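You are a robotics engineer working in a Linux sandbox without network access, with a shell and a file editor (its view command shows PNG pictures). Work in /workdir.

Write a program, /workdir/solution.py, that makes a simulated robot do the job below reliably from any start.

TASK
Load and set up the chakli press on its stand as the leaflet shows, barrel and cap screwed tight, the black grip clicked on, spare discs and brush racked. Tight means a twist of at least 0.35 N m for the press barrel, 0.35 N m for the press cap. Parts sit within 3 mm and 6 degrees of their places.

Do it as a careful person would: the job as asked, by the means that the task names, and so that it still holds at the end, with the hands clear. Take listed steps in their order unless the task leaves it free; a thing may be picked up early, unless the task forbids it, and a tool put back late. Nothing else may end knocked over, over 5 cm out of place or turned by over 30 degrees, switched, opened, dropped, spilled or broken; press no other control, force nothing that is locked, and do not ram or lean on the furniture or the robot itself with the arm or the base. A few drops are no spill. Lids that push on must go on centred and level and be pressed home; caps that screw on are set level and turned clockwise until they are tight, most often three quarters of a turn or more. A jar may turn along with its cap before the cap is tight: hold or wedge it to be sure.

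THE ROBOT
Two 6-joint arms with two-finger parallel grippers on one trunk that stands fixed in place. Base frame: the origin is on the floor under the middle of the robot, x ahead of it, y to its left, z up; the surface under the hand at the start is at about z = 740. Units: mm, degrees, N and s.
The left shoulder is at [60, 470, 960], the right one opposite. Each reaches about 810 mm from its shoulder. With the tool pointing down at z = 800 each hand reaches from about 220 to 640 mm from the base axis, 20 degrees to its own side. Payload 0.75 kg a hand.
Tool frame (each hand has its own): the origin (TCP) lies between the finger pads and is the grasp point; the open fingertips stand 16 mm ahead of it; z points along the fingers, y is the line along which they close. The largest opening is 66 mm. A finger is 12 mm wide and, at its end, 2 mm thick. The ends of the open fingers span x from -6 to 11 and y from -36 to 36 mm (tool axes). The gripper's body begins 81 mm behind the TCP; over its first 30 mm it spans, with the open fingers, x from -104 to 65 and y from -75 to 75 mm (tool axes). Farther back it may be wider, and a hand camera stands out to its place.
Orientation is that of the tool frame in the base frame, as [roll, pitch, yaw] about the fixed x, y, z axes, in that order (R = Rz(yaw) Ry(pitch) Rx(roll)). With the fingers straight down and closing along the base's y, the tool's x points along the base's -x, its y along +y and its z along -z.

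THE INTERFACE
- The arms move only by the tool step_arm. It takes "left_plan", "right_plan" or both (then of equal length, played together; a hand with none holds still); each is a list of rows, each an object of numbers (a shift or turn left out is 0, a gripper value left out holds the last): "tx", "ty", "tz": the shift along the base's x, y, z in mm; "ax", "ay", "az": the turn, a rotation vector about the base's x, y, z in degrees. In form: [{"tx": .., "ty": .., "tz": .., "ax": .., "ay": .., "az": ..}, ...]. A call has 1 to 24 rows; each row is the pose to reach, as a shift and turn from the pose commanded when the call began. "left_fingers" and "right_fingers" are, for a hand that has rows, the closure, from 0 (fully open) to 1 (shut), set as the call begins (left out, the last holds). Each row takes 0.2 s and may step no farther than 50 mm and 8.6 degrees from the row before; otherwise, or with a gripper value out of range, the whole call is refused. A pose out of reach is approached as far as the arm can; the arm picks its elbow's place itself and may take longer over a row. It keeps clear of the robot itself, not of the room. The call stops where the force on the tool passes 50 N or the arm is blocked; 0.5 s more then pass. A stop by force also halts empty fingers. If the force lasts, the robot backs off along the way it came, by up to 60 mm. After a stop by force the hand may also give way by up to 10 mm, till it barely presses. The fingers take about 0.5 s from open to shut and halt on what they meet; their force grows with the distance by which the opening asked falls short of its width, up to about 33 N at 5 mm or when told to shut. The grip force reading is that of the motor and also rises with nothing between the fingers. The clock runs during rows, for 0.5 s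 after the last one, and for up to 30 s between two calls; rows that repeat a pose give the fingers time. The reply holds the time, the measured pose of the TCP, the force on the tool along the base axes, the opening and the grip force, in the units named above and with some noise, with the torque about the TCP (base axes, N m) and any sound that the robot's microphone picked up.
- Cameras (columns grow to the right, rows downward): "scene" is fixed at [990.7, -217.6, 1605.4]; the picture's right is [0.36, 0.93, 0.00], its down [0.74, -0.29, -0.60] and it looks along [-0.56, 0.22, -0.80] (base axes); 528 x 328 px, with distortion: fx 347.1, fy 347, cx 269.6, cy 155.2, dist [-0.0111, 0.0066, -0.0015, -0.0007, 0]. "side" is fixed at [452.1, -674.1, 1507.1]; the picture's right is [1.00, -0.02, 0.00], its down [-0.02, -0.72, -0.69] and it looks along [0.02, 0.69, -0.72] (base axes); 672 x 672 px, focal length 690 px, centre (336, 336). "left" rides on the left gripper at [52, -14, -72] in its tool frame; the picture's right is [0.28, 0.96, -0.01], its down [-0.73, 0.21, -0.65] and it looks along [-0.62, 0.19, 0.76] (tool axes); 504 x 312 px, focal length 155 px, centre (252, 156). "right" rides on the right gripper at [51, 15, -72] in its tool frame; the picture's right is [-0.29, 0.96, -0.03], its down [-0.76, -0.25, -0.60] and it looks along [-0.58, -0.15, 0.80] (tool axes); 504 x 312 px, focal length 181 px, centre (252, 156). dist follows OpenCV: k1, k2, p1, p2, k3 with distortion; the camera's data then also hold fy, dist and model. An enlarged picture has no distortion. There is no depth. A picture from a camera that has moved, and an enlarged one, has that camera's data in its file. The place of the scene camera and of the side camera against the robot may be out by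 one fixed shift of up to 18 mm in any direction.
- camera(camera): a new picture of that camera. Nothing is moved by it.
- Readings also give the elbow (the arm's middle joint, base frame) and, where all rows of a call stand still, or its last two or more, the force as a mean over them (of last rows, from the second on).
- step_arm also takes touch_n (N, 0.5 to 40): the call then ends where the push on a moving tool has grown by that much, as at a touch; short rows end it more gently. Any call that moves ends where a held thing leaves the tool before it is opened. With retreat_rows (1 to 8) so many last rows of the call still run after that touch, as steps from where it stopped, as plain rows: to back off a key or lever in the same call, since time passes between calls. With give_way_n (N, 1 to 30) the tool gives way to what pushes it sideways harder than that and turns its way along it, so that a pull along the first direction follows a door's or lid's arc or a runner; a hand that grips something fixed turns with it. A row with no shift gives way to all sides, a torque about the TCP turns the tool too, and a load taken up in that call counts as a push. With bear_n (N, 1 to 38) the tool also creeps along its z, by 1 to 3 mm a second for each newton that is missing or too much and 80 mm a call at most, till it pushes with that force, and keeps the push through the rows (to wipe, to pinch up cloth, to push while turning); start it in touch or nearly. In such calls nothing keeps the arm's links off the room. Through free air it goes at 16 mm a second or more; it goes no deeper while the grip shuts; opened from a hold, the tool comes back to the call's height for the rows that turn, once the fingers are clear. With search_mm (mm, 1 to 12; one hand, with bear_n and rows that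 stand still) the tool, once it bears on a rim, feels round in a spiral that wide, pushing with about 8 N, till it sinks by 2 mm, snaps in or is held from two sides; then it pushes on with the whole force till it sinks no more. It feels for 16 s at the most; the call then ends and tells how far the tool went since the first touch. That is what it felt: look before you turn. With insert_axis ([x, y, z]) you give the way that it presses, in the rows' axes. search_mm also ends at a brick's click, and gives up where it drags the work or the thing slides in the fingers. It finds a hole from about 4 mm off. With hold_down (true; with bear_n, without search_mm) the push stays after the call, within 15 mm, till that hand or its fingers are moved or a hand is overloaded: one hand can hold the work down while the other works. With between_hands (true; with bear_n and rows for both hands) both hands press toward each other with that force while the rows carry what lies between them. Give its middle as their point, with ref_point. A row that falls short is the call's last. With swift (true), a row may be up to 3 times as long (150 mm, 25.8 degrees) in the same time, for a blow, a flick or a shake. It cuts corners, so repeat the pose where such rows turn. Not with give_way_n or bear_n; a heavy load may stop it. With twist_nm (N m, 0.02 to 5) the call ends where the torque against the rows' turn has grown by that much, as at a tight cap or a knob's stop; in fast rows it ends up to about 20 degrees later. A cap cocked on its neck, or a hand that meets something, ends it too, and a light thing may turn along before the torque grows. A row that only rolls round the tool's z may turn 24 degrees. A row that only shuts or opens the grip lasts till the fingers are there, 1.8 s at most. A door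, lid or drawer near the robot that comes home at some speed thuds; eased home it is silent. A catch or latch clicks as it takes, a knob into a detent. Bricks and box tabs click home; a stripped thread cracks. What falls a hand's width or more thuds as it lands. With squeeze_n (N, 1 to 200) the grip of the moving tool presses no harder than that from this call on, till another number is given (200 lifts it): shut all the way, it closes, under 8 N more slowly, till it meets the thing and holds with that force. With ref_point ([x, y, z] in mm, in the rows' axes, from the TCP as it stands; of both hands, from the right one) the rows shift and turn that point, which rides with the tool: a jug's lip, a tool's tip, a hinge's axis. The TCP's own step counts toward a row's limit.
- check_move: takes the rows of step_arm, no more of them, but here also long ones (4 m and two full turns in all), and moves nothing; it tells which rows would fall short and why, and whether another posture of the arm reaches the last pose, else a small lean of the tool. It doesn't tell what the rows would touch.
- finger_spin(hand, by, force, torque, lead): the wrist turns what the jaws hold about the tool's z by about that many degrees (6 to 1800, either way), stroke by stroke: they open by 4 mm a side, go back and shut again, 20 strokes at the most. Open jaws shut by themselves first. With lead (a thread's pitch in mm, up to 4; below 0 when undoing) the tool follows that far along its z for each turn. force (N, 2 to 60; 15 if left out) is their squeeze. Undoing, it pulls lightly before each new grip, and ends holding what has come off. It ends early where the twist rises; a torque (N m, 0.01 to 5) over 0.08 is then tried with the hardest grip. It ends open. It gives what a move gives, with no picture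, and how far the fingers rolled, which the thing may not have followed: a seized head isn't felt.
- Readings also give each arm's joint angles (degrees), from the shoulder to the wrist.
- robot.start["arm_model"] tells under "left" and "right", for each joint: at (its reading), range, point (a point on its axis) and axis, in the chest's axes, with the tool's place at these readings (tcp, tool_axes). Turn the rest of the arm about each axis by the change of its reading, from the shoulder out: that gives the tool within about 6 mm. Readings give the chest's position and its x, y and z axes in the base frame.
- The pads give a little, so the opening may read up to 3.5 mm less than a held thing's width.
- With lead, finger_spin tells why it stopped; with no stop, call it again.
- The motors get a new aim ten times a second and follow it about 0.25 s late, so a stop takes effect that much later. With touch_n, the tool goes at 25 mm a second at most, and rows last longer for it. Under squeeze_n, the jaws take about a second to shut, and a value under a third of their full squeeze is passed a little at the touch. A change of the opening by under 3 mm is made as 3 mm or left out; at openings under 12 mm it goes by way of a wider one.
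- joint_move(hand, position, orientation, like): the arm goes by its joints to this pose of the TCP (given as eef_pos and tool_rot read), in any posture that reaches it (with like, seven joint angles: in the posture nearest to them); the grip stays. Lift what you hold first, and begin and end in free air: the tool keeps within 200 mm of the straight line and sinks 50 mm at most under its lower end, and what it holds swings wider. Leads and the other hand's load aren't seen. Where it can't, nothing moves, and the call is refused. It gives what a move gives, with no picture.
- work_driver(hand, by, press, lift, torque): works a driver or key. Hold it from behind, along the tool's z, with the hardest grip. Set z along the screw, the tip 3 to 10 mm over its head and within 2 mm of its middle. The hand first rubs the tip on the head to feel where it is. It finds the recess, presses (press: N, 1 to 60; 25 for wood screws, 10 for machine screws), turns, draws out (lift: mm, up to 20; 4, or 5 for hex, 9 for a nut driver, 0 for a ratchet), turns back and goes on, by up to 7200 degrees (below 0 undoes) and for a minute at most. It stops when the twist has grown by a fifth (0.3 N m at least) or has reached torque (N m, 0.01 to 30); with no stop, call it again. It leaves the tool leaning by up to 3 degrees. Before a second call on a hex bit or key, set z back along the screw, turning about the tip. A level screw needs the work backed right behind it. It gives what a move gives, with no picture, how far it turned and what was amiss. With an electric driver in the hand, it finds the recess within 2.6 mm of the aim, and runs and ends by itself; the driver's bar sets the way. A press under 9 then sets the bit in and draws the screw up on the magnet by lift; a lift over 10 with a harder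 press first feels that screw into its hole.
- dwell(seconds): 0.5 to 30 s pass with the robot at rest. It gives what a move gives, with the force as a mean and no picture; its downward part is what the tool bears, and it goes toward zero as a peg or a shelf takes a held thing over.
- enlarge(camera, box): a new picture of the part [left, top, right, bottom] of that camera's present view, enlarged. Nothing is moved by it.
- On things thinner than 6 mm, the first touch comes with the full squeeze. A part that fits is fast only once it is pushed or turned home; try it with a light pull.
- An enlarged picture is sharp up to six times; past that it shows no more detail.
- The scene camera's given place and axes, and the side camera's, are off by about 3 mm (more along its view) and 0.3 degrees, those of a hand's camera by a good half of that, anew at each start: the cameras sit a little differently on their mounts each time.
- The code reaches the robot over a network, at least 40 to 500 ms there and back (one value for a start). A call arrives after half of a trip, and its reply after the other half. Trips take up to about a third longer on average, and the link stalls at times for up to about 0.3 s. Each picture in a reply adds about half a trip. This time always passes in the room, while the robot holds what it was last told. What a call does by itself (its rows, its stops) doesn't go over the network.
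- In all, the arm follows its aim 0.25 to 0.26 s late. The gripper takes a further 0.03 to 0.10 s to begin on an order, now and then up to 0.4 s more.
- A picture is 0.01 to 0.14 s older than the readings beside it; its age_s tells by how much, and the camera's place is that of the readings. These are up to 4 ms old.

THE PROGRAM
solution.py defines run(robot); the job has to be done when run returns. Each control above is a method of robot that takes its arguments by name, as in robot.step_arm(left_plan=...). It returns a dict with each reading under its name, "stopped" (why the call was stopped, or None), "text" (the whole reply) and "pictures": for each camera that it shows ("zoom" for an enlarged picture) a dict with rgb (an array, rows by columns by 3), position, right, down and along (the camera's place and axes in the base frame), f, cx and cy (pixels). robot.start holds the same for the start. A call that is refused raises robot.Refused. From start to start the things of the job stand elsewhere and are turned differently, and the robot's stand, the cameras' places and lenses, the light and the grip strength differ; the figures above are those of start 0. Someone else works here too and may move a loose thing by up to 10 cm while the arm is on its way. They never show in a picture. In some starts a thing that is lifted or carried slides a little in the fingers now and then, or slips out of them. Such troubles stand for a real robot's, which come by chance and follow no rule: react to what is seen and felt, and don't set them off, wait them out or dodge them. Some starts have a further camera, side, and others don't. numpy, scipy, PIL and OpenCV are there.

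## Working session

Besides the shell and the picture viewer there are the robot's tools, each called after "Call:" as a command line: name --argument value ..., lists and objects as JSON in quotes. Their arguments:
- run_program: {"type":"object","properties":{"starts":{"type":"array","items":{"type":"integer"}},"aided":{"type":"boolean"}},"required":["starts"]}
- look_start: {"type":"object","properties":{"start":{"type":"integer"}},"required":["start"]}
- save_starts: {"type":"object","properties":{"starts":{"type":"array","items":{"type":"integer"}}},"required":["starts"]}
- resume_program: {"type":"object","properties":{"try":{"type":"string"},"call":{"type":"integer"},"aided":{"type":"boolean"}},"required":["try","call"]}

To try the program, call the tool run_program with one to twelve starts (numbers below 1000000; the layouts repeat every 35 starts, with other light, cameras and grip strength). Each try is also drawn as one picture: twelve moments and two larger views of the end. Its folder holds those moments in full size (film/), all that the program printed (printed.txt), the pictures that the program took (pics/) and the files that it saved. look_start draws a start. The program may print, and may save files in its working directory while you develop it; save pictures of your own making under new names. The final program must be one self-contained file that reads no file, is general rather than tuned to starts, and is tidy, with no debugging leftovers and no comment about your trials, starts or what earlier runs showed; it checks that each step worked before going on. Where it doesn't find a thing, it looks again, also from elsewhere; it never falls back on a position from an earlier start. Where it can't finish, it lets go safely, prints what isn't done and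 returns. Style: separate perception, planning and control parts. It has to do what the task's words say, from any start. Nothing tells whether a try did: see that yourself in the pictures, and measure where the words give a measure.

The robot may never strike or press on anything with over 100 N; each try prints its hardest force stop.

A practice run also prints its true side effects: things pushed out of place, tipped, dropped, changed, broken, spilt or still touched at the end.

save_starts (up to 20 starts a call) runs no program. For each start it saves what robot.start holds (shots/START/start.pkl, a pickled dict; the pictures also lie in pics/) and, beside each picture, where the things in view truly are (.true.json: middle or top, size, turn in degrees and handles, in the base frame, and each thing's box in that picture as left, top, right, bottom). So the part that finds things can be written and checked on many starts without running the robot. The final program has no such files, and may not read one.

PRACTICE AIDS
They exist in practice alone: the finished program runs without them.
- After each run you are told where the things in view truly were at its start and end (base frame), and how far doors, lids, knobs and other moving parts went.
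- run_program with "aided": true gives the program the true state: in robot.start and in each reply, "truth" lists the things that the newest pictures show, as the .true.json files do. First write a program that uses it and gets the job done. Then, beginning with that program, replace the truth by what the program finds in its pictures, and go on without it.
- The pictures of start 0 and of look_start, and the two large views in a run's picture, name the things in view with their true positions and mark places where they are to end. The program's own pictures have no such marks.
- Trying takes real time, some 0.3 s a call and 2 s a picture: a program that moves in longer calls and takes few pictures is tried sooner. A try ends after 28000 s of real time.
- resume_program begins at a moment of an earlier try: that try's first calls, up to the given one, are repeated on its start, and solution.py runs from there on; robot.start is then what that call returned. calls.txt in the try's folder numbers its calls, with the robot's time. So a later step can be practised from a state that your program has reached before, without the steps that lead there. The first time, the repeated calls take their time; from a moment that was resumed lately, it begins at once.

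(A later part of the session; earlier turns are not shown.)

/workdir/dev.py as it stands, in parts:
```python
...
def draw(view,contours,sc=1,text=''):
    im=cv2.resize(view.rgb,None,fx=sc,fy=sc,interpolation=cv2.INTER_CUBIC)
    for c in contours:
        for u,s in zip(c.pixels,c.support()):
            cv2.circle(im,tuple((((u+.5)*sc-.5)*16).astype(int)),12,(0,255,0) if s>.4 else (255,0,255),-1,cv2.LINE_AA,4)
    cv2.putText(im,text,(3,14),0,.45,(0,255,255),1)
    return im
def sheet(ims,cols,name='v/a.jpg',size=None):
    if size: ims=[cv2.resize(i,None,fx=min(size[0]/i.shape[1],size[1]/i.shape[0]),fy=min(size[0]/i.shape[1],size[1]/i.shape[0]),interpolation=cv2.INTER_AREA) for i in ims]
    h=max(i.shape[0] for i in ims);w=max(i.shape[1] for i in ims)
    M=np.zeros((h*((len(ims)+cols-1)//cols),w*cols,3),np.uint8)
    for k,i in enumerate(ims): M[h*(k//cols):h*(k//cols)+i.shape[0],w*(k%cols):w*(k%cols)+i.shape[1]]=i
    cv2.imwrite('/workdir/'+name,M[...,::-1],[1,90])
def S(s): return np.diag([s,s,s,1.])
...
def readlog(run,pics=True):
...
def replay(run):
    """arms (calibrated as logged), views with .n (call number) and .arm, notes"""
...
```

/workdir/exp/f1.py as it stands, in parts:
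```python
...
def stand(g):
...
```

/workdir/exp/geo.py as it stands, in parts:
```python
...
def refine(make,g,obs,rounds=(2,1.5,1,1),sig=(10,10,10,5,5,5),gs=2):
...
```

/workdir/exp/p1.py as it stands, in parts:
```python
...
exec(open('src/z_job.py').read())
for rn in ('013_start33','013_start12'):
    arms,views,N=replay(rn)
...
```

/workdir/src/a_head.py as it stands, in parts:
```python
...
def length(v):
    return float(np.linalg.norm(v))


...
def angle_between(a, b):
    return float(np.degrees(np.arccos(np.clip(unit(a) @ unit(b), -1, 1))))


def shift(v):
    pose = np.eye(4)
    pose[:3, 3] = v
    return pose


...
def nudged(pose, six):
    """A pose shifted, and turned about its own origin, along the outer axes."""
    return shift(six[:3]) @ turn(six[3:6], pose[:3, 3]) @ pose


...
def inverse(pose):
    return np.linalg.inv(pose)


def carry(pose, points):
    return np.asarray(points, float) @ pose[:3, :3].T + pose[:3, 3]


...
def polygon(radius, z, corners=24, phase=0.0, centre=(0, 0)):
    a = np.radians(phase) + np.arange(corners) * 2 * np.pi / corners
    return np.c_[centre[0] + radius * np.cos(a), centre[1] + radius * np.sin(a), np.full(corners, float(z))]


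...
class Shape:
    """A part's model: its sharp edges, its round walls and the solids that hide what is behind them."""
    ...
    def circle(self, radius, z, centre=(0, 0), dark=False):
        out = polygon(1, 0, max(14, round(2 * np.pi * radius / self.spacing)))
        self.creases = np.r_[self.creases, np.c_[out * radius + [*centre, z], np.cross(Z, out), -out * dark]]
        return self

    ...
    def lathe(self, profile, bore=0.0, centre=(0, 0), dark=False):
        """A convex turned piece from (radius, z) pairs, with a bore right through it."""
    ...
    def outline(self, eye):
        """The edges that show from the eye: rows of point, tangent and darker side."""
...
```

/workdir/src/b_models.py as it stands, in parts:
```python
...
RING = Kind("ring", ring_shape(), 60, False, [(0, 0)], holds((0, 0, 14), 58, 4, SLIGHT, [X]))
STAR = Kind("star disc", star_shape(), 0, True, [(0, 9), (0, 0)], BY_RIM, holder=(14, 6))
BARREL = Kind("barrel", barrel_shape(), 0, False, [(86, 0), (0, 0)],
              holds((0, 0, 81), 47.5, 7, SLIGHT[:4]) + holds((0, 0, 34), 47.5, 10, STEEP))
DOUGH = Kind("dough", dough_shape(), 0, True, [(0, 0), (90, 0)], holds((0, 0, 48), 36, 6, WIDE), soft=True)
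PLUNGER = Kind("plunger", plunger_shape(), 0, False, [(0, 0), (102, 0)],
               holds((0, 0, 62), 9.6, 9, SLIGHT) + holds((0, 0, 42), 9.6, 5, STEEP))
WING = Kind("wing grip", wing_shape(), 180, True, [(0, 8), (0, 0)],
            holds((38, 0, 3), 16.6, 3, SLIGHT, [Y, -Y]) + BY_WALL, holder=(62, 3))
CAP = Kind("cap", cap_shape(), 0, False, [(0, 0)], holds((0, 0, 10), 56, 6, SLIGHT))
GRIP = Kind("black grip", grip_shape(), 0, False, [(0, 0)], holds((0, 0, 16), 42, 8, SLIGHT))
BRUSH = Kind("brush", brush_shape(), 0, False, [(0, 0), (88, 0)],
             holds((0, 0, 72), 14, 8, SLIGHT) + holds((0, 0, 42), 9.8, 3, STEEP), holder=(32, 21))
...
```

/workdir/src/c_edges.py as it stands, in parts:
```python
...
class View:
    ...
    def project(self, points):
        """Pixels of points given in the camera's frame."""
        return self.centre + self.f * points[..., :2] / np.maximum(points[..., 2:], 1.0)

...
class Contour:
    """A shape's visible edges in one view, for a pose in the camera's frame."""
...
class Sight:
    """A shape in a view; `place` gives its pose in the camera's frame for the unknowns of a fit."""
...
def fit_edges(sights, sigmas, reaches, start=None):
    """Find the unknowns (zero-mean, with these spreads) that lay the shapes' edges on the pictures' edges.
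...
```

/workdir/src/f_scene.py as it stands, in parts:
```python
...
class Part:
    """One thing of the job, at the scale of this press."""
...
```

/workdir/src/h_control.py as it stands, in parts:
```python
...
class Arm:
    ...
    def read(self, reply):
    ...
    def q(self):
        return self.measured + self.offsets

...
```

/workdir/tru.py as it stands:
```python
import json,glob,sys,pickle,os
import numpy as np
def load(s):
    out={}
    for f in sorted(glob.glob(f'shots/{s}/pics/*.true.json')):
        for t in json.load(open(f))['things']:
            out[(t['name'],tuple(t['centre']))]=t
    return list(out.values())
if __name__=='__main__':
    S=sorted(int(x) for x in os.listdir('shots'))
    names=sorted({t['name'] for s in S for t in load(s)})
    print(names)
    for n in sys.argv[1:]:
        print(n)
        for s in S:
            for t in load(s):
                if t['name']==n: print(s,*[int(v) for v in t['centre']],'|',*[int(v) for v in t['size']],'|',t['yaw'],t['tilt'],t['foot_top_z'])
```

```bash
cd /workdir && ./lg 026_start12 | grep -E "MISHAP|SITS|stroke|STOPPED|SOUND|rim [1-9]|brace|pinch" | cut -c1-150 | head -70; tail -1 runs/026_start12/log.txt
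```

```text
162 SITS ring [-0.11 -30.7 -5.8] [-0.3 -0.7 1.1] 0.4
184 SITS star disc [-0.15 -30.2 -1.1] [-0.3 0.7 -0.8] 0.34
216 SITS barrel [0.31 -30.4 5.3] [0.2 -1.1 3.0] 0.25
228 stroke barrel 284.7 False
245 stroke barrel 569.56 False
262 STOPPED step_arm stopped in row 8 (right hand): the torque grew by the amount asked; the commanded pose is now the measured one
276 stroke barrel 826.06 False
292 STOPPED step_arm stopped in row 5 (right hand): the torque grew by the amount asked; the commanded pose is now the measured one
318 stroke barrel 869.72 True
329 SITS barrel [0.44 -29.9 0.3] [0.1 -0.8 -1.7] 0.38
364 SITS dough [-2.21 -28.0 0.9] [-0.9 2.5 0.5] 0.26
374 STOPPED step_arm stopped in row 3 (right hand): the torque grew by the amount asked; the commanded pose is now the measured one
385 stroke barrel 17.57 True
417 rim 1 [-1.05 0.7 -3.4] [-0.0 -0.0 -0.0]
429 SITS plunger [1.35 -30.6 58.4] [1.1 -1. -0.5] 0.19
458 SITS wing grip [0.41 -31.5 71.2] [0.0 -1.2 0.1] 1.75
496 SITS cap [0.01 -30.4 81.7] [-0.5 0.0 4.2] 0.47
508 stroke cap 284.54 False
525 stroke cap 568.65 False
542 STOPPED step_arm stopped in row 12 (right hand): the torque grew by the amount asked; the commanded pose is now the measured one
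547 stroke cap 808.3 True
560 SITS cap [0.23 -30.4 77.9] [-0.3 -0.0 0.5] 0.29
560 SITS wing grip [-0.33 -30.8 71.4] [-0.9 -0.0 0.3] 2.32
588 SITS black grip [0.4 -30.38 130.6] [-0.2 0.2 -3.3] 0.49
588 MISHAP the black grip does not sit in its place
610 SITS black grip [0.2 -30.49 130.7] [-0.4 0.2 -3.2] 0.7
610 MISHAP the black grip does not sit in its place
633 SITS black grip [0.72 -30.2 130.8] [0.1 0.2 -3.1] 0.69
633 MISHAP the black grip does not sit in its place
657 SITS black grip [0.65 -30.5 130.7] [-0.0 -0.0 -3.2] 0.74
657 MISHAP the black grip does not sit in its place
680 SITS black grip [0.91 -30.1 130.8] [0.3 0.3 -3.2] 0.55
680 MISHAP the black grip does not sit in its place
702 SITS black grip [0.53 -30.4 130.9] [-0.1 0.1 -3.0] 0.59
702 MISHAP the black grip does not sit in its place
[704 1501s cpu34] END mem 205
```

```bash
cd /workdir && cat tz.py; python tz.py 026_start33 612 700 plunger palm dough | awk '{k=$0; sub(/^[0-9]+ /,"",k); print}' | cut -c1-170 | head -70
```

```text
import sys; sys.path.insert(0,'/workdir')
from dev import *
run,a,b=sys.argv[1],int(sys.argv[2]),int(sys.argv[3]); i=-1; last=None
for n,k,r in readlog(run,False):
    if n=='note': continue
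    i+=1
    if not a<=i<=b or not r.get('truth'): continue
    s=' '.join(f"{w}{[int(x) for x in t['centre']]} y{t['yaw']:.0f} t{t['tilt']}|" for w in sys.argv[4:] for t in r.get('truth',[]) if w in t['name'])
    h=k.get('hand') or ('left' if 'left_plan' in k else 'right')
    if s!=last: print(i,s,r.get(h+'_eef_pos',''),r.get(h+'_ft_force',''))
    last=s
612 plunger[346, -34, 869] y56 t1| palm[345, -34, 947] y-128 t4| dough[345, -34, 795] y49 t0| [347.2, -31.6, 956.8] [0.8, 1.7, 2.6]
615 plunger[346, -34, 869] y56 t1| palm[346, -35, 933] y-128 t0| dough[345, -34, 795] y49 t0| [347.9, -32.5, 942.7] [-6.0, -8.7, -2.0]
616 plunger[346, -34, 869] y56 t1| palm[345, -35, 925] y-128 t0| dough[345, -34, 795] y49 t0| [347.9, -32.7, 934.8] [1.5, 3.3, 1.6]
617 plunger[346, -34, 868] y56 t0| palm[345, -35, 913] y-128 t0| dough[345, -34, 794] y49 t0| [347.8, -32.1, 922.3] [2.3, 4.7, 5.9]
618 plunger[346, -34, 868] y56 t0| palm[345, -34, 913] y-128 t0| dough[345, -34, 794] y49 t0| [347.8, -31.8, 922.1] [3.0, 4.6, 0.8]
619 plunger[346, -34, 868] y56 t0| palm[346, -34, 914] y-129 t0| dough[345, -34, 795] y49 t0| [348.1, -31.4, 922.1] [1.7, 3.2, 1.1]
644 plunger[346, -34, 868] y56 t0| palm[346, -34, 913] y-129 t0| dough[345, -34, 795] y49 t0| [345.1, -40.1, 942.0] [-4.4, -5.2, 5.2]
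651 plunger[346, -34, 868] y56 t0| palm[346, -34, 913] y-129 t0| dough[345, -34, 794] y49 t0| [345.2, -39.6, 941.6] [2.7, 4.8, 23.9]
652 plunger[346, -34, 868] y56 t0| palm[346, -34, 912] y-129 t0| dough[345, -34, 794] y49 t0| [344.8, -40.0, 940.7] [-3.6, -5.2, 20.0]
653 plunger[346, -34, 867] y55 t0| palm[346, -34, 911] y-129 t0| dough[345, -34, 794] y49 t0| [345.0, -39.8, 939.8] [1.2, 2.1, 25.4]
654 plunger[346, -34, 863] y55 t0| palm[346, -34, 907] y-129 t0| dough[345, -34, 792] y49 t0| [344.7, -40.0, 935.7] [2.4, 3.7, 26.0]
655 plunger[346, -34, 861] y55 t0| palm[345, -34, 904] y-129 t0| dough[345, -34, 791] y49 t0| [344.7, -40.1, 933.5] [5.8, 7.9, 36.7]
656 plunger[346, -34, 860] y55 t0| palm[345, -34, 904] y-129 t0| dough[345, -34, 791] y49 t0| [344.7, -40.1, 933.4] [3.9, 5.6, 40.4]
657 plunger[346, -34, 861] y55 t0| palm[345, -34, 905] y-129 t0| dough[345, -34, 791] y49 t0| [344.3, -40.2, 933.7] [-0.4, -2.9, 0.8]
658 plunger[346, -35, 862] y55 t0| palm[346, -35, 906] y-129 t0| dough[345, -35, 792] y48 t0| [344.4, -40.3, 965.1] [0.7, 0.0, -4.0]
659 plunger[346, -35, 866] y55 t0| palm[346, -35, 910] y-129 t0| dough[345, -35, 794] y48 t0| [354.9, -28.6, 880.4] [4.0, -1.0, -3.7]
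662 plunger[346, -35, 868] y55 t0| palm[346, -35, 912] y-129 t0| dough[345, -35, 795] y48 t0| [354.2, -29.1, 881.1] [0.9, -0.5, -3.9]
675 plunger[345, -34, 868] y55 t0| palm[345, -34, 912] y-129 t0| dough[344, -35, 795] y48 t0| [353.8, -27.5, 876.7] [-5.3, 5.5, 2.3]
678 plunger[345, -34, 868] y55 t0| palm[345, -34, 912] y-129 t0| dough[344, -34, 795] y48 t0| [344.6, -41.6, 941.5] [2.4, 4.4, 2.3]
679 plunger[345, -34, 867] y55 t0| palm[345, -34, 911] y-129 t0| dough[344, -35, 794] y48 t0| [344.7, -41.4, 940.3] [1.2, 1.9, 8.0]
680 plunger[345, -34, 867] y55 t0| palm[345, -34, 911] y-130 t0| dough[344, -35, 794] y48 t0| [344.4, -41.7, 940.5] [0.4, -0.6, 1.8]
684 plunger[345, -34, 867] y55 t0| palm[345, -34, 911] y-130 t0| dough[344, -34, 794] y48 t0| [344.7, -41.1, 940.2] [2.2, 3.4, 13.8]
687 plunger[345, -34, 867] y54 t0| palm[345, -34, 911] y-130 t0| dough[344, -34, 794] y48 t0| [344.8, -41.1, 940.0] [3.0, 4.2, 23.7]
688 plunger[345, -34, 866] y54 t0| palm[345, -34, 910] y-130 t0| dough[344, -34, 794] y48 t0| [345.0, -40.9, 938.8] [4.7, 6.4, 28.6]
689 plunger[345, -34, 865] y54 t1| palm[345, -34, 909] y-130 t1| dough[344, -34, 793] y48 t0| [344.6, -41.3, 937.8] [-0.9, -2.5, 23.3]
690 plunger[345, -34, 864] y54 t1| palm[345, -34, 908] y-130 t0| dough[344, -34, 793] y48 t0| [344.7, -41.4, 936.8] [1.0, 2.7, 28.3]
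691 plunger[345, -34, 862] y54 t0| palm[345, -34, 906] y-130 t0| dough[344, -35, 792] y48 t0| [344.8, -41.2, 935.3] [-0.3, -0.5, 29.4]
692 plunger[345, -34, 860] y54 t0| palm[345, -34, 904] y-130 t1| dough[344, -35, 791] y48 t0| [344.8, -41.1, 933.1] [2.8, 5.0, 36.5]
693 plunger[345, -34, 860] y54 t1| palm[345, -34, 904] y-130 t1| dough[344, -35, 791] y48 t0| [345.0, -41.0, 933.0] [2.9, 3.4, 44.4]
694 plunger[345, -34, 860] y54 t0| palm[345, -34, 904] y-130 t0| dough[344, -35, 791] y48 t0| [344.6, -41.2, 933.4] [6.3, 9.7, 3.7]
695 plunger[346, -35, 862] y54 t0| palm[346, -35, 906] y-130 t0| dough[345, -35, 792] y48 t0| [344.4, -40.3, 965.3] [1.7, 3.1, -3.8]
696 plunger[346, -35, 867] y54 t0| palm[346, -35, 910] y-130 t0| dough[345, -35, 794] y48 t0| [355.1, -28.5, 881.6] [6.5, -4.4, -4.1]
697 plunger[346, -35, 867] y54 t0| palm[346, -35, 911] y-130 t0| dough[345, -35, 794] y48 t0| [340.1, -575.0, 1000.7] [5.4, -1.7, 2.2]
699 plunger[346, -35, 868] y54 t0| palm[346, -35, 912] y-131 t0| dough[345, -35, 795] y48 t0| [354.4, -29.7, 883.0] [7.0, -4.7, -4.8]
```

```bash
cd /workdir && ls runs/026_start33/ov | grep -E "plunger|black|0381|0415|0613" | head -20 | tr '\n' ' '; ./ovs 026_start33 373 381 434 607 613 626
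```

```text
0371_plunger.jpg 0373_plunger.jpg 0381_held.jpg 0415_held.jpg 0434_plunger.jpg 0469_plunger.jpg 0602_plunger.jpg 0605_black_grip.jpg 0607_black_grip.jpg 0613_held.jpg 0626_black_grip.jpg 0669_black_grip.jpg 0706_black_grip.jpg 0745_black_grip.jpg 0787_black_grip.jpg 0830_black_grip.jpg 
```

View /workdir/v/a.jpg

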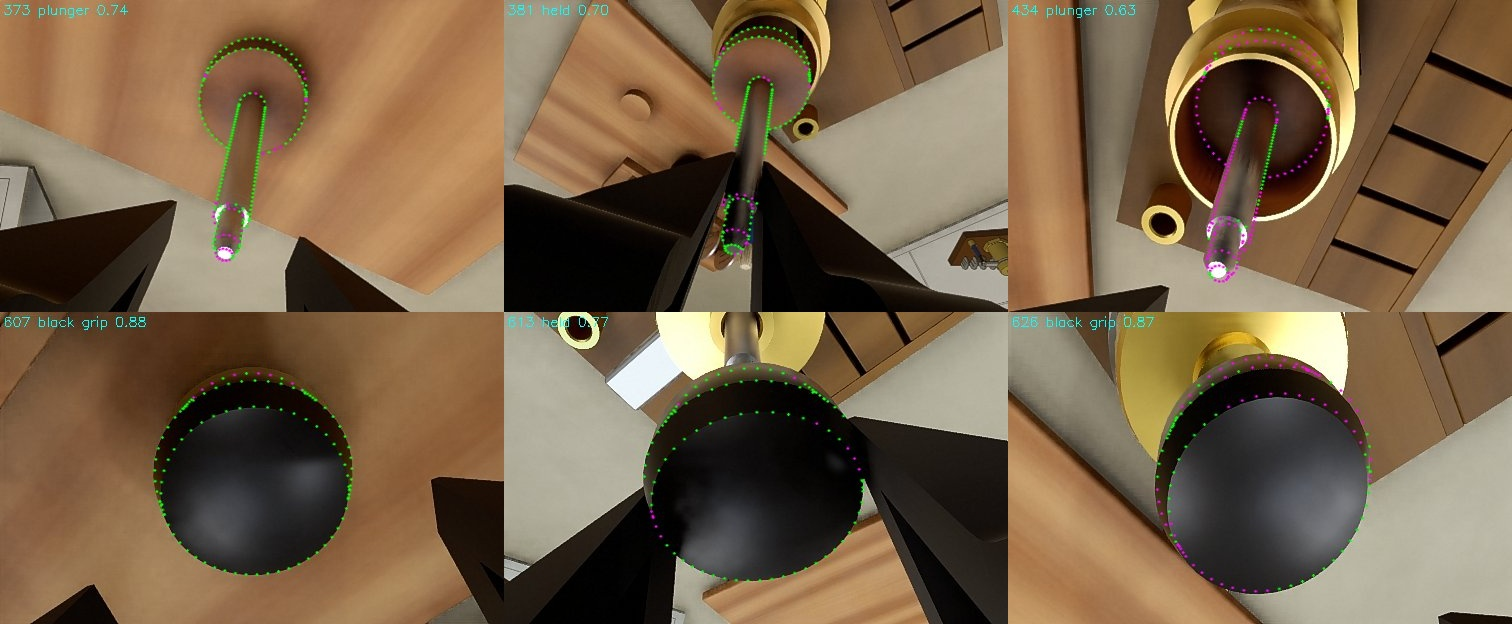

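```bash
cd /workdir && cat src/c_edges.py | sed -n 1,200p; cat exp/geo.py | head -40
```

```text
# ============================================================================ perception: edges

class View:
    """A picture with its pinhole camera and its edge map."""

    def __init__(self, picture):
        self.rgb = np.ascontiguousarray(picture["rgb"], np.uint8)
        self.f = float(picture["f"])
        self.centre = np.array([picture["cx"], picture["cy"]], float) - 0.5
        self.size = np.array(self.rgb.shape[1::-1])
        self.pose = frame(picture["position"], picture["down"], picture["along"])
        self.blockers = []      # (shape, pose in the camera's frame, margin) of what stands in the way
        self.joints = self.gap = None   # the readings of the arm that took it
        self.maps = {}

    def project(self, points):
        """Pixels of points given in the camera's frame."""
        return self.centre + self.f * points[..., :2] / np.maximum(points[..., 2:], 1.0)

    def contains(self, pixels, margin=2):
        return ((pixels > margin) & (pixels < self.size - 1 - margin)).all(axis=-1)

    def edges(self):
        return edge_map(self.rgb)

    def blocked(self):
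        """The pixels that the hand and what it holds cover."""
        mask = np.zeros(self.rgb.shape[:2], np.uint8)
        for shape, pose, _ in self.blockers:
            for hull, _ in shape.solids:
                pixels = self.project(carry(pose, hull.corners)).clip(-3e4, 3e4).astype(np.int32)
                cv2.fillConvexPoly(mask, cv2.convexHull(pixels), 1)
        return cv2.dilate(mask, np.ones((13, 13), np.uint8)) > 0

    def clear(self, points, blockers=()):
        """Which points (camera frame) nothing hides."""
        seen = np.ones(len(points), bool)
        for shape, pose, margin in [*self.blockers, *blockers]:
            if seen.any():
                back = inverse(pose)
                seen[seen] = ~shape.hides(carry(back, points[seen]), back[:3, 3], margin)
        return seen


def edge_map(rgb, blur=0.8):
    """Per pixel: the colour gradient squared as a complex number, and the brightness gradient."""
    colour = cv2.GaussianBlur(cv2.cvtColor(rgb.astype(np.float32), cv2.COLOR_RGB2YCrCb), (0, 0), blur)
    gain = 18 / (cv2.GaussianBlur(colour[..., 0], (0, 0), 3) + 45)
    weights = np.float32([1, 1.6, 1.6])
    gx = cv2.Sobel(colour, -1, 1, 0) * weights * gain[..., None]
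    gy = cv2.Sobel(colour, -1, 0, 1) * weights * gain[..., None]
    total = np.ones((1, 3), np.float32)
    return cv2.merge([cv2.transform(gx * gx - gy * gy, total), cv2.transform(2 * gx * gy, total),
                      gx[..., 0], gy[..., 0]])


def edge_belief(power):
    """From 0 for grain to 1 for a plain edge."""
    power = np.maximum(power, 0)
    return power / (power + 9.0)


class Contour:
    """A shape's visible edges in one view, for a pose in the camera's frame."""

    def __init__(self, view, shape, pose, blockers=()):
        self.view = view
        rows = shape.outline(inverse(pose)[:3, 3])
        self.total = len(rows)
        points = carry(pose, rows[:, :3])
        pixels = view.project(points)
        along = view.project(points + 0.1 * rows[:, 3:6] @ pose[:3, :3].T) - pixels
        keep = view.contains(pixels) & (points[:, 2] > 15)
        keep &= np.linalg.norm(along, axis=1) * points[:, 2] > 0.025 * view.f
        keep[keep] = view.clear(points[keep], blockers)
        self.points, self.pixels, self.along = rows[keep, :3], pixels[keep], unit(along[keep])
        self.normals = self.along[:, ::-1] * [1, -1]
        darker = view.project(points[keep] + 0.1 * rows[keep, 6:] @ pose[:3, :3].T) - self.pixels
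        self.dark = np.sign((darker * self.normals).sum(axis=1)) * rows[keep, 6:].any(axis=1)
        self.px_per_mm = view.f / np.median(points[keep, 2]) if keep.any() else 1.0

    def __len__(self):
        return len(self.points)

    def power(self, spots):
        """The edge power across each sample at its own row of pixel spots."""
        e = cv2.remap(self.view.edges, spots.astype(np.float32), None, cv2.INTER_LINEAR)
        nx, ny = self.normals.T[..., None].astype(np.float32)
        power = e[..., 0] * (nx * nx - ny * ny) + e[..., 1] * (2 * nx * ny)
        power = np.maximum(2 * power - np.hypot(e[..., 0], e[..., 1]), 0)
        return power * ((e[..., 2] * nx + e[..., 3] * ny) * self.dark[:, None] <= 0)

    def profile(self, reach):
        steps = np.arange(-reach, reach + 1)
        spots = self.pixels[:, None] + steps[:, None] * self.normals[:, None]
        return np.mean([np.sqrt(self.power(spots + side * self.along[:, None])) for side in (-1.5, 0, 1.5)], axis=0)

    def candidates(self, reach, count=4):
        """The strongest edges across each sample: their offsets in pixels and their beliefs."""
        strength = self.profile(reach + 1)
        before, at, after = strength[:, :-2], strength[:, 1:-1], strength[:, 2:]
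        halo = cv2.dilate(strength, np.ones((1, 7), np.uint8))[:, 1:-1] * 0.3
        peaks = np.where((at > before) & (at >= after) & (at > halo), at, 0)
        best = np.argsort(-peaks, axis=1)[:, :count]
        fine = np.clip(0.5 * (after - before) / np.maximum(2 * at - before - after, 1e-6), -0.5, 0.5)
        return best - reach + np.take_along_axis(fine, best, 1), edge_belief(np.take_along_axis(peaks, best, 1) ** 2)

    def support(self, tolerance=0.3):
        """For each sample, how well the picture bears it out, from 0 to 1."""
        if not len(self):
            return np.zeros(0)
        sigma = max(0.9, tolerance * self.px_per_mm)
        offsets, beliefs = self.candidates(int(2 * sigma + 1), 2)
        return (beliefs * np.exp(-0.5 * (offsets / sigma) ** 2)).max(axis=1)


@dataclass
class Sight:
    """A shape in a view; `place` gives its pose in the camera's frame for the unknowns of a fit."""
    view: View
    shape: Shape
    place: object
    blockers: list = field(default_factory=list)

    def contour(self, unknowns):
        return Contour(self.view, self.shape, self.place(unknowns), self.blockers)


@dataclass
class Fit:
    unknowns: np.ndarray
    covariance: np.ndarray
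    scores: np.ndarray      # per sight
    counts: np.ndarray

    @property
    def score(self):
        return float(self.scores @ self.counts / (self.counts.sum() + 4))


def fit_edges(sights, sigmas, reaches, start=None):
    """Find the unknowns (zero-mean, with these spreads) that lay the shapes' edges on the pictures' edges.

    `reaches` tells, round by round, how many mm to either side of an edge are searched.
    """
    sigmas = np.asarray(sigmas, float)
    x = np.zeros(len(sigmas)) if start is None else np.array(start, float)
    free = np.flatnonzero(sigmas > 0)
    prior = np.diag(sigmas[free] ** -2.0)
    information = prior
    for reach in reaches:
        rows = [row for row in (edge_equations(s, x, free, sigmas, reach) for s in sights) if row]
        if not rows:
            break
        slopes, offsets, beliefs, wide, narrow = (np.concatenate(column) for column in zip(*rows))
        step = np.zeros(len(free))
        for blend in (0, 0.15, 0.3, 0.45, 0.6, 0.75, 0.9, 1, 1):
            sigma = wide ** (1 - blend) * narrow ** blend
            miss = offsets - (slopes @ step)[:, None]
            weights = beliefs * np.exp(-0.5 * (miss / sigma[:, None]) ** 2)
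            weights /= (weights.sum(axis=1, keepdims=True) + 0.25) * (2 * sigma[:, None]) ** 2
            information = prior + slopes.T @ (slopes * weights.sum(axis=1)[:, None])
            step = np.linalg.solve(information, slopes.T @ (weights * offsets).sum(axis=1) - prior @ x[free])
        x[free] += step
    covariance = np.zeros((len(x), len(x)))
    covariance[np.ix_(free, free)] = np.linalg.inv(information)
    supports = [sight.contour(x).support() for sight in sights]
    return Fit(x, covariance, np.array([s.mean() if len(s) else 0.0 for s in supports]),
               np.array([len(s) for s in supports]))


def edge_equations(sight, x, free, sigmas, reach):
    """How each edge sample moves with the unknowns, and where the picture offers edges for it."""
    contour = sight.contour(x)
    if len(contour) < 6:
        return None
    slopes = np.zeros((len(contour), len(free)))
    for column, i in enumerate(free):
        probe = x.copy()
        probe[i] += 0.01 * sigmas[i]
        moved = sight.view.project(carry(sight.place(probe), contour.points)) - contour.pixels
        slopes[:, column] = (moved * contour.normals).sum(axis=1) / (0.01 * sigmas[i])
    pixels = int(np.clip(reach * contour.px_per_mm, 3, 60))
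    offsets, beliefs = contour.candidates(pixels)
    narrow = max(0.6, 0.15 * contour.px_per_mm, pixels / 12)
    return slopes, offsets, beliefs, np.full(len(contour), max(pixels / 2, narrow)), np.full(len(contour), narrow)


ORIENTATIONS = 12


def orientation_bin(normals):
    return np.round(np.arctan2(normals[..., 1], normals[..., 0]) * ORIENTATIONS / np.pi).astype(int) % ORIENTATIONS


def orientation_maps(view, cell):
    """For each edge direction, the belief in such an edge near each cell of pixels; -1 where nothing is seen."""
import sys; sys.path.insert(0,'/workdir')
from dev import *
from scipy.spatial import cKDTree
def refine(make,g,obs,rounds=(2,1.5,1,1),sig=(10,10,10,5,5,5),gs=2):
    g=np.array(g,float); gi=g.copy(); gs=np.ones(len(g))*gs
    for reach in rounds:
        sh=make(g); pert=[make(g+0.02*e) for e in np.eye(len(g))]
        H=np.diag(gs**-2.); b=H@(gi-g); sc=[]
        for o in obs:
            v,P=o[:2]
            sight=Sight(v,sh,lambda x:nudged(P,x))
            f=fit_edges([sight],sig,[reach,reach]); o[1]=P=nudged(P,f.unknowns); sc.append(f.score)
            c=sight.contour(np.zeros(6))
            e=edge_equations(sight,np.zeros(6),np.arange(6),np.array(sig,float),reach)
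            if not e: continue
            J,off,bel,wide,nar=e
            G=[]
            for p in pert:
                q=p.outline(inverse(P)[:3,3])[:,:3]; d,i=cKDTree(q).query(c.points)
                G.append(((v.project(carry(P,q[i]))-c.pixels)*c.normals).sum(1)/.02*(d<.2))
            J=np.c_[np.array(G).T,J]; s=max(1,reach*c.px_per_mm/3)
            w=bel*np.exp(-.5*(off/s)**2); w/=(w.sum(1,keepdims=True)+.25)*s*s
            A=J.T@(J*w.sum(1)[:,None]); r=J.T@(w*off).sum(1); n=len(g)
            A[n:,n:]+=np.diag(np.array(sig,float)**-2)
            K=A[:n,n:]@np.linalg.inv(A[n:,n:]); H+=A[:n,:n]-K@A[n:,:n]; b+=r[:n]-K@r[n:]
        g+=np.linalg.solve(H,b)
    print(g,np.mean(sc).round(3))
    return g
```

```bash
cd /workdir && cat > exp/h1.py <<'E'
import sys; sys.path.insert(0,'/workdir')
from dev import *
ims=[]
for rn,ns in (('026_start33',(373,432,434,467,469,600,602)),):
    A,V,N=replay(rn)
    for v in V:
        if v.n in ns or v.n in (431,466,599):
            t=[t for t in v.truth if 'plunger' in t['name']][0]
            c=np.array(t['centre'])+Z*34
            u=v.project(carry(inverse(v.pose),c)); k=v.f/carry(inverse(v.pose),c)[2]
            M=np.array([[1,0,-u[0]],[0,1,-u[1]]])*(9/k); M[:,2]+=150
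            ims.append(cv2.warpAffine(v.rgb,M,(300,300),flags=cv2.INTER_CUBIC)); print(v.n,t['size'],k)
sheet(ims,4)
E
python exp/h1.py
```

```text
373 [40.0, 40.0, 89.0] 3.5625206677323065
431 [40.0, 40.0, 89.0] 2.7640782206596626
432 [40.0, 40.0, 89.0] 4.42252515305546
434 [40.0, 40.0, 89.0] 4.3551902588811195
466 [40.0, 40.0, 89.0] 2.7418187397927767
467 [40.0, 40.0, 89.0] 4.295072705480847
469 [40.0, 40.0, 89.0] 4.305035902558184
599 [40.0, 40.0, 89.0] 3.3062778608325907
600 [40.0, 40.0, 89.0] 4.398569746381107
602 [40.0, 40.0, 89.0] 4.131768717307183
```

View /workdir/v/a.jpg

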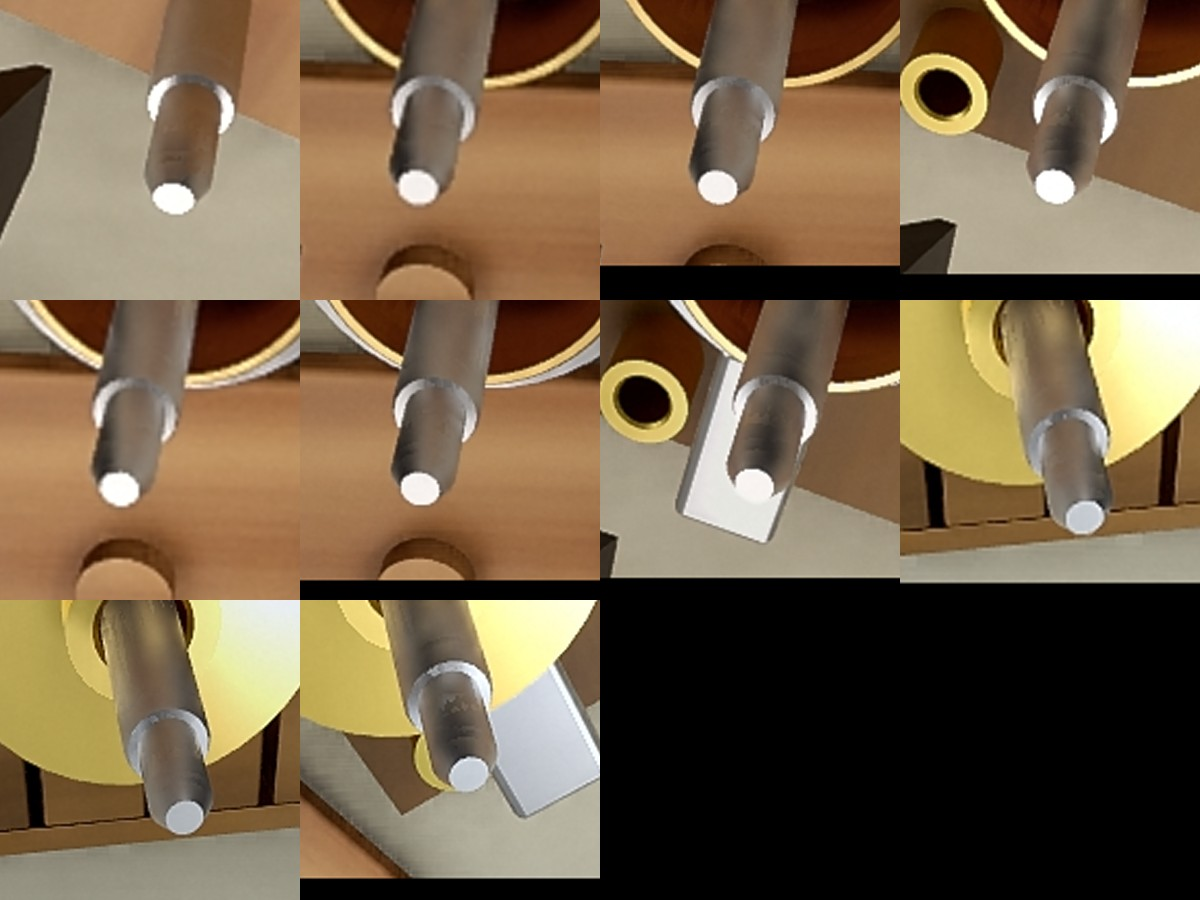

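```bash
cd /workdir && cat > exp/h2.py <<'E'
import sys; sys.path.insert(0,'/workdir'); sys.path.insert(0,'/workdir/exp')
from geo import *
import tru
sz={}
for s in range(35):
    try: T=tru.load(s)
    except Exception: continue
    T=T if isinstance(T,list) else list(T.values())
    T=[t for x in T for t in (x if isinstance(x,list) else [x])]
    k=[t for t in T if 'stand' in t['name']][0]['size'][0]/200
    for t in T: sz.setdefault(t['name'],[]).append(np.sort(t['size'])/k)
for n,v in sz.items(): print(n,np.mean(v,0))
def obs(kind,name,tag):
    O=[]
    for rn in ('026_start33','026_start12','013_start33','013_start12'):
        A,V,N=replay(rn); _,stand,scale,_=N['cal'][0]
        P=N['scene'][0][3][6+[RING, STAR, BARREL, DOUGH, PLUNGER, WING, CAP, GRIP, BRUSH].index(kind)]
        z=stand[2,3]-26*scale+12
        t0=[t for t in N['start']['truth'] if name in t['name']][0]
        print(rn,'board',z,'fit z',P[2,3],'true',t0['centre'][2]-t0['size'][2]/2,angle_between(P[:3,2],Z))
        ns=[int(os.path.basename(f)[:4]) for f in glob.glob(f'runs/{rn}/ov/*_{tag}.jpg')]
        for v in V:
            t=[t for t in v.truth or [] if name in t['name']]
            if t and v.n in ns and length(np.array(t[0]['centre'])-t0['centre'])<2:
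                c=carry(P,Z*10); O.append([v,shift([c[0],c[1],z])@S(scale)])
    return O
O=obs(PLUNGER,'plunger','plunger'); print(len(O))
def mk(g): return Shape().lathe([(g[0],0),(g[1],g[2])]).lathe([(g[3],g[2]),(g[3],g[4])]).lathe([(g[5],g[4]),(g[5],g[6]),(g[7],g[8])])
g=[19.5,19.5,9.3,4.8,74,3.3,84.4,2,88]
for _ in range(2): g=refine(mk,g,O,sig=(5,5,.01,.01,.01,.01))
ims=[draw(v,[Contour(v,mk(g),inverse(v.pose)@P)]) for v,P in O[1::2][:3]]
O=obs(GRIP,'palm','black_grip'); print(len(O))
def mk(g): return Shape().lathe([(g[0],0),(g[1],g[2]),(g[3],g[4]),(g[5],g[6])])
g=[12,18.2,4.9,21,16.8,19.15,24.1]
for _ in range(2): g=refine(mk,g,O,sig=(5,5,.01,.01,.01,.01))
ims+=[draw(v,[Contour(v,mk(g),inverse(v.pose)@P)]) for v,P in O[1::2][:3]]
sheet(ims,3)
E
python exp/h2.py
```

```text
Traceback (most recent call last):
  File "/workdir/exp/h2.py", line 10, in <module>
    k=[t for t in T if 'stand' in t['name']][0]['size'][0]/200
      ~~~~~~~~~~~~~~~~~~~~~~~~~~~~~~~~~~~~~~^^^
IndexError: list index out of range
```

```bash
cd /workdir && python - <<'E'
s=open('exp/h2.py').read()
a=s.index("    try: T=tru"); b=s.index("    k=[t for")
s=s[:a]+"    T=[t for f in glob.glob(f'shots/{s}/pics/*scene.true.json') for t in (lambda j: j if isinstance(j,list) else j['things'])(json.load(open(f)))]\n    if not any('stand' in t['name'] for t in T): continue\n"+s[b:]
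open('exp/h2.py','w').write(s)
E
python exp/h2.py
```

```text
press stand [ 45.98 149.94 200.  ]
steel press disc [ 2.04 44.95 44.95]
six sided press ring [17.98 57.98 66.92]
brass star disc [ 2.04 44.95 44.95]
dough roll [35.92 35.92 57.98]
press plunger [39.46 39.46 87.95]
steel wing grip [  6.03  59.96 123.98]
blue disc brush [13.93 13.93 84.97]
press barrel [56.   56.   87.95]
press cap [27.94 56.   56.  ]
black palm grip [26.99 41.94 41.94]
026_start33 board 750.3412026850425 fit z 752.5810775960583 true 750.5 0.00011459665254114654
026_start12 board 754.0306228324005 fit z 756.4062764055977 true 754.5 0.00011459665254114654
013_start33 board 750.2734449840893 fit z 752.8645400564883 true 750.5 0.00011459665254114654
013_start12 board 753.8778259650641 fit z 756.8408593644616 true 754.5 0.00011459665254114654
10
[19.5 19.5  9.3  4.8 74.   3.3 84.4  2.  88. ] 0.0
[19.5 19.5  9.3  4.8 74.   3.3 84.4  2.  88. ] 0.0
026_start33 board 750.3412026850425 fit z 747.8548753852187 true 750.5 0.00011459665254114654
026_start12 board 754.0306228324005 fit z 749.9828759184272 true 754.0 0.00011459665254114654
013_start33 board 750.2734449840893 fit z 747.9958430288624 true 750.5 0.00011459665254114654
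013_start12 board 753.8778259650641 fit z 750.3316583043321 true 754.0 0.00011459665254114654
8
[12.   18.2   4.9  21.   16.8  19.15 24.1 ] 0.0
[12.   18.2   4.9  21.   16.8  19.15 24.1 ] 0.0
```

```bash
cd /workdir && python - <<'E'
s=open('exp/geo.py').read()
s=s.replace("sight=Sight(v,sh,lambda x:nudged(P,x))","B=inverse(v.pose); sight=Sight(v,sh,lambda x:B@nudged(P,x))")
s=s.replace("p.outline(inverse(P)[:3,3])","p.outline(inverse(B@P)[:3,3])").replace("carry(P,q[i])","carry(B@P,q[i])")
open('exp/geo.py','w').write(s)
s=open('exp/h2.py').read()
a=s.index("import tru"); b=s.index("def obs")
s=s[:a]+s[b:]
s=s.replace("        print(rn,'board'","        0 and print(rn,'board'")
open('exp/h2.py','w').write(s)
E
python exp/h2.py
cat > exp/h3.py <<'E'
import sys; sys.path.insert(0,'/workdir')
from dev import *
names=['ring','star','barrel','dough','plunger','wing','press cap','palm','brush']
for rn in sys.argv[1:]:
    for n,k,r in readlog(rn,False):
        if n=='start': T=r['truth']
        if k=='cal': scale=r[1]
        if k=='scene':
            print(rn,*[f"{nm}{(carry(P,Part(kd,scale).middle)-[t for t in T if nm in t['name']][0]['centre']).round(1)}" for nm,kd,P in zip(names,[RING, STAR, BARREL, DOUGH, PLUNGER, WING, CAP, GRIP, BRUSH],r[2][6:])]); break
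E
python exp/h3.py 026_start33 026_start12
```

```text
10
[19.37 19.87 10.8   4.94 74.25  3.46 85.06  2.03 88.19] 0.713
[19.35 19.86 10.87  4.94 74.29  3.45 85.15  2.03 88.22] 0.714
8
[12.   17.89  6.56 20.69 16.59 18.82 23.98] 0.715
[12.   18.13  8.02 20.66 16.6  18.81 24.07] 0.713
026_start33 ring[-4.7  3.3  1.6] star[-1.4  2.5  1.4] barrel[-6.5  2.8  0.9] dough[-3.5  2.   0.8] plunger[-5.   2.6  1.9] wing[-5.3  1.7  2.8] press cap[-4.4  2.7  0.8] palm[-0.8  3.4 -4. ] brush[-1.3  4.   0.6]
026_start12 ring[-0.3  1.4  1.7] star[ 1.4 -0.1 -2.5] barrel[-1.   0.9 -0.9] dough[-1.2  1.6  0.1] plunger[-0.9  1.   1.8] wing[0.  0.1 1.2] press cap[0.1 1.1 0.3] palm[ 2.5  0.2 -5.4] brush[ 2.1 -0.2 -0.4]
```

View /workdir/v/a.jpg

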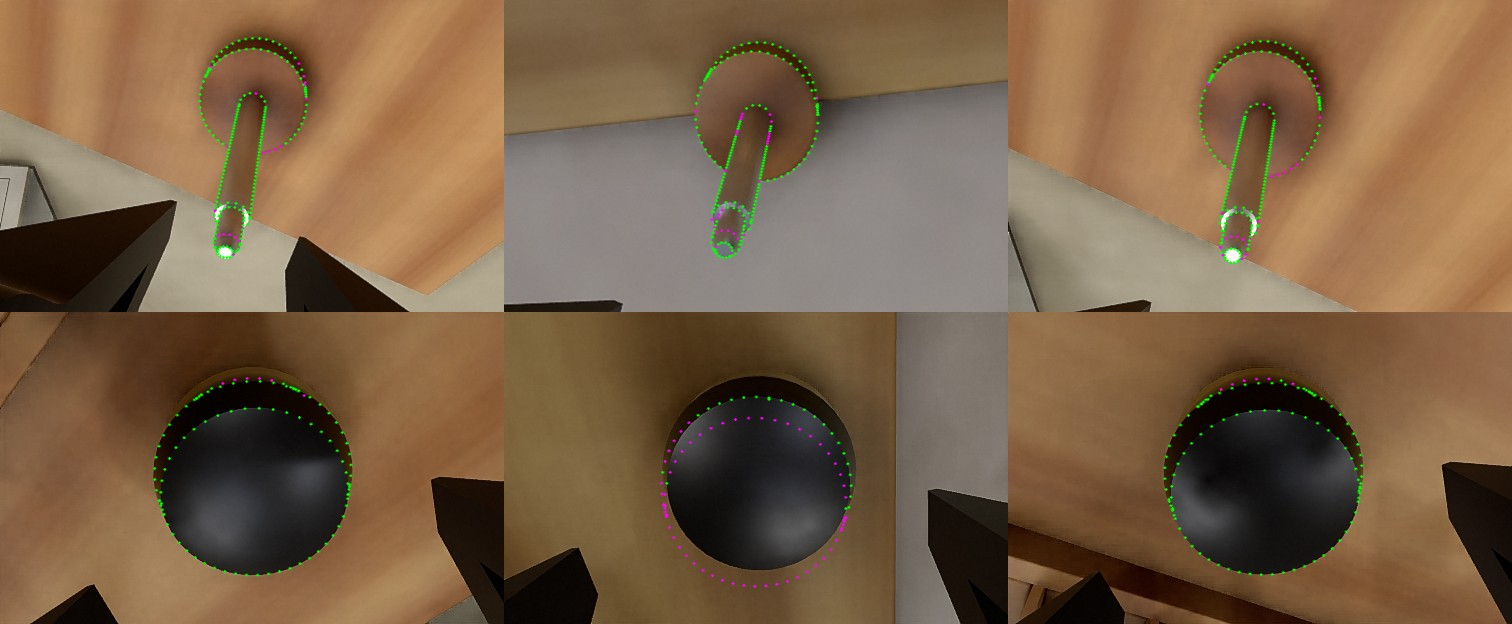

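```bash
cd /workdir && cat > exp/h2b.py <<'E'
s=open('/workdir/exp/h2.py').read(); exec(s[:s.index('O=obs(PLUNGER')].replace("c=carry(P,Z*10)","c=carry(P,Z*20)"))
O=obs(GRIP,'palm','black_grip')
def mk(g): return Shape().lathe([(g[0],g[1]),(g[2],g[3])])
g=[21,19.7,19.15,27]
for _ in range(2): g=refine(mk,g,O,rounds=(3,2,1,1),sig=(5,5,.01,.01,.01,.01))
ims=[]
for rn,ns in (('026_start33',(624,626,667,669)),('026_start12',(586,588))):
    A,V,N=replay(rn); _,stand,scale,_=N['cal'][0]
    for v in V:
        if v.n in ns:
            t=[t for t in v.truth if 'palm' in t['name']][0]
            P=shift(np.array(t['centre'])-Z*13.5*scale+[-1.5,2,-.3])@S(scale); B=inverse(v.pose)
            f=fit_edges([Sight(v,mk(g),lambda x:B@nudged(P,x))],(5,5,.01,.01,.01,.01),[4,3,2,1]); O.append([v,nudged(P,f.unknowns)]); print(f.score)
g=refine(mk,g,O,sig=(5,5,.01,.01,.01,.01))
for v,P in O[1:4:2]+O[-6::2]+O[-1:]:
    im=draw(v,[Contour(v,mk(g),inverse(v.pose)@P)])
    for r,z,c in ((17,0,(255,0,0)),(18.2,7.8,(0,200,255))):
        for u in v.project(carry(inverse(v.pose)@P,polygon(r,z,40))): cv2.circle(im,u.round().astype(int),1,c,-1)
    ims.append(np.uint8(255*(im/255)**.6))
sheet(ims,3)
E
python exp/h2b.py
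```

```text
[20.39 17.8  18.65 25.16] 0.717
[20.57 16.86 18.76 24.45] 0.709
0.8689831910169612
0.8610892359506906
0.7776102561573429
0.7347070962950907
0.8220497393356737
0.7560723898904109
[20.84 16.03 18.96 23.47] 0.783
```

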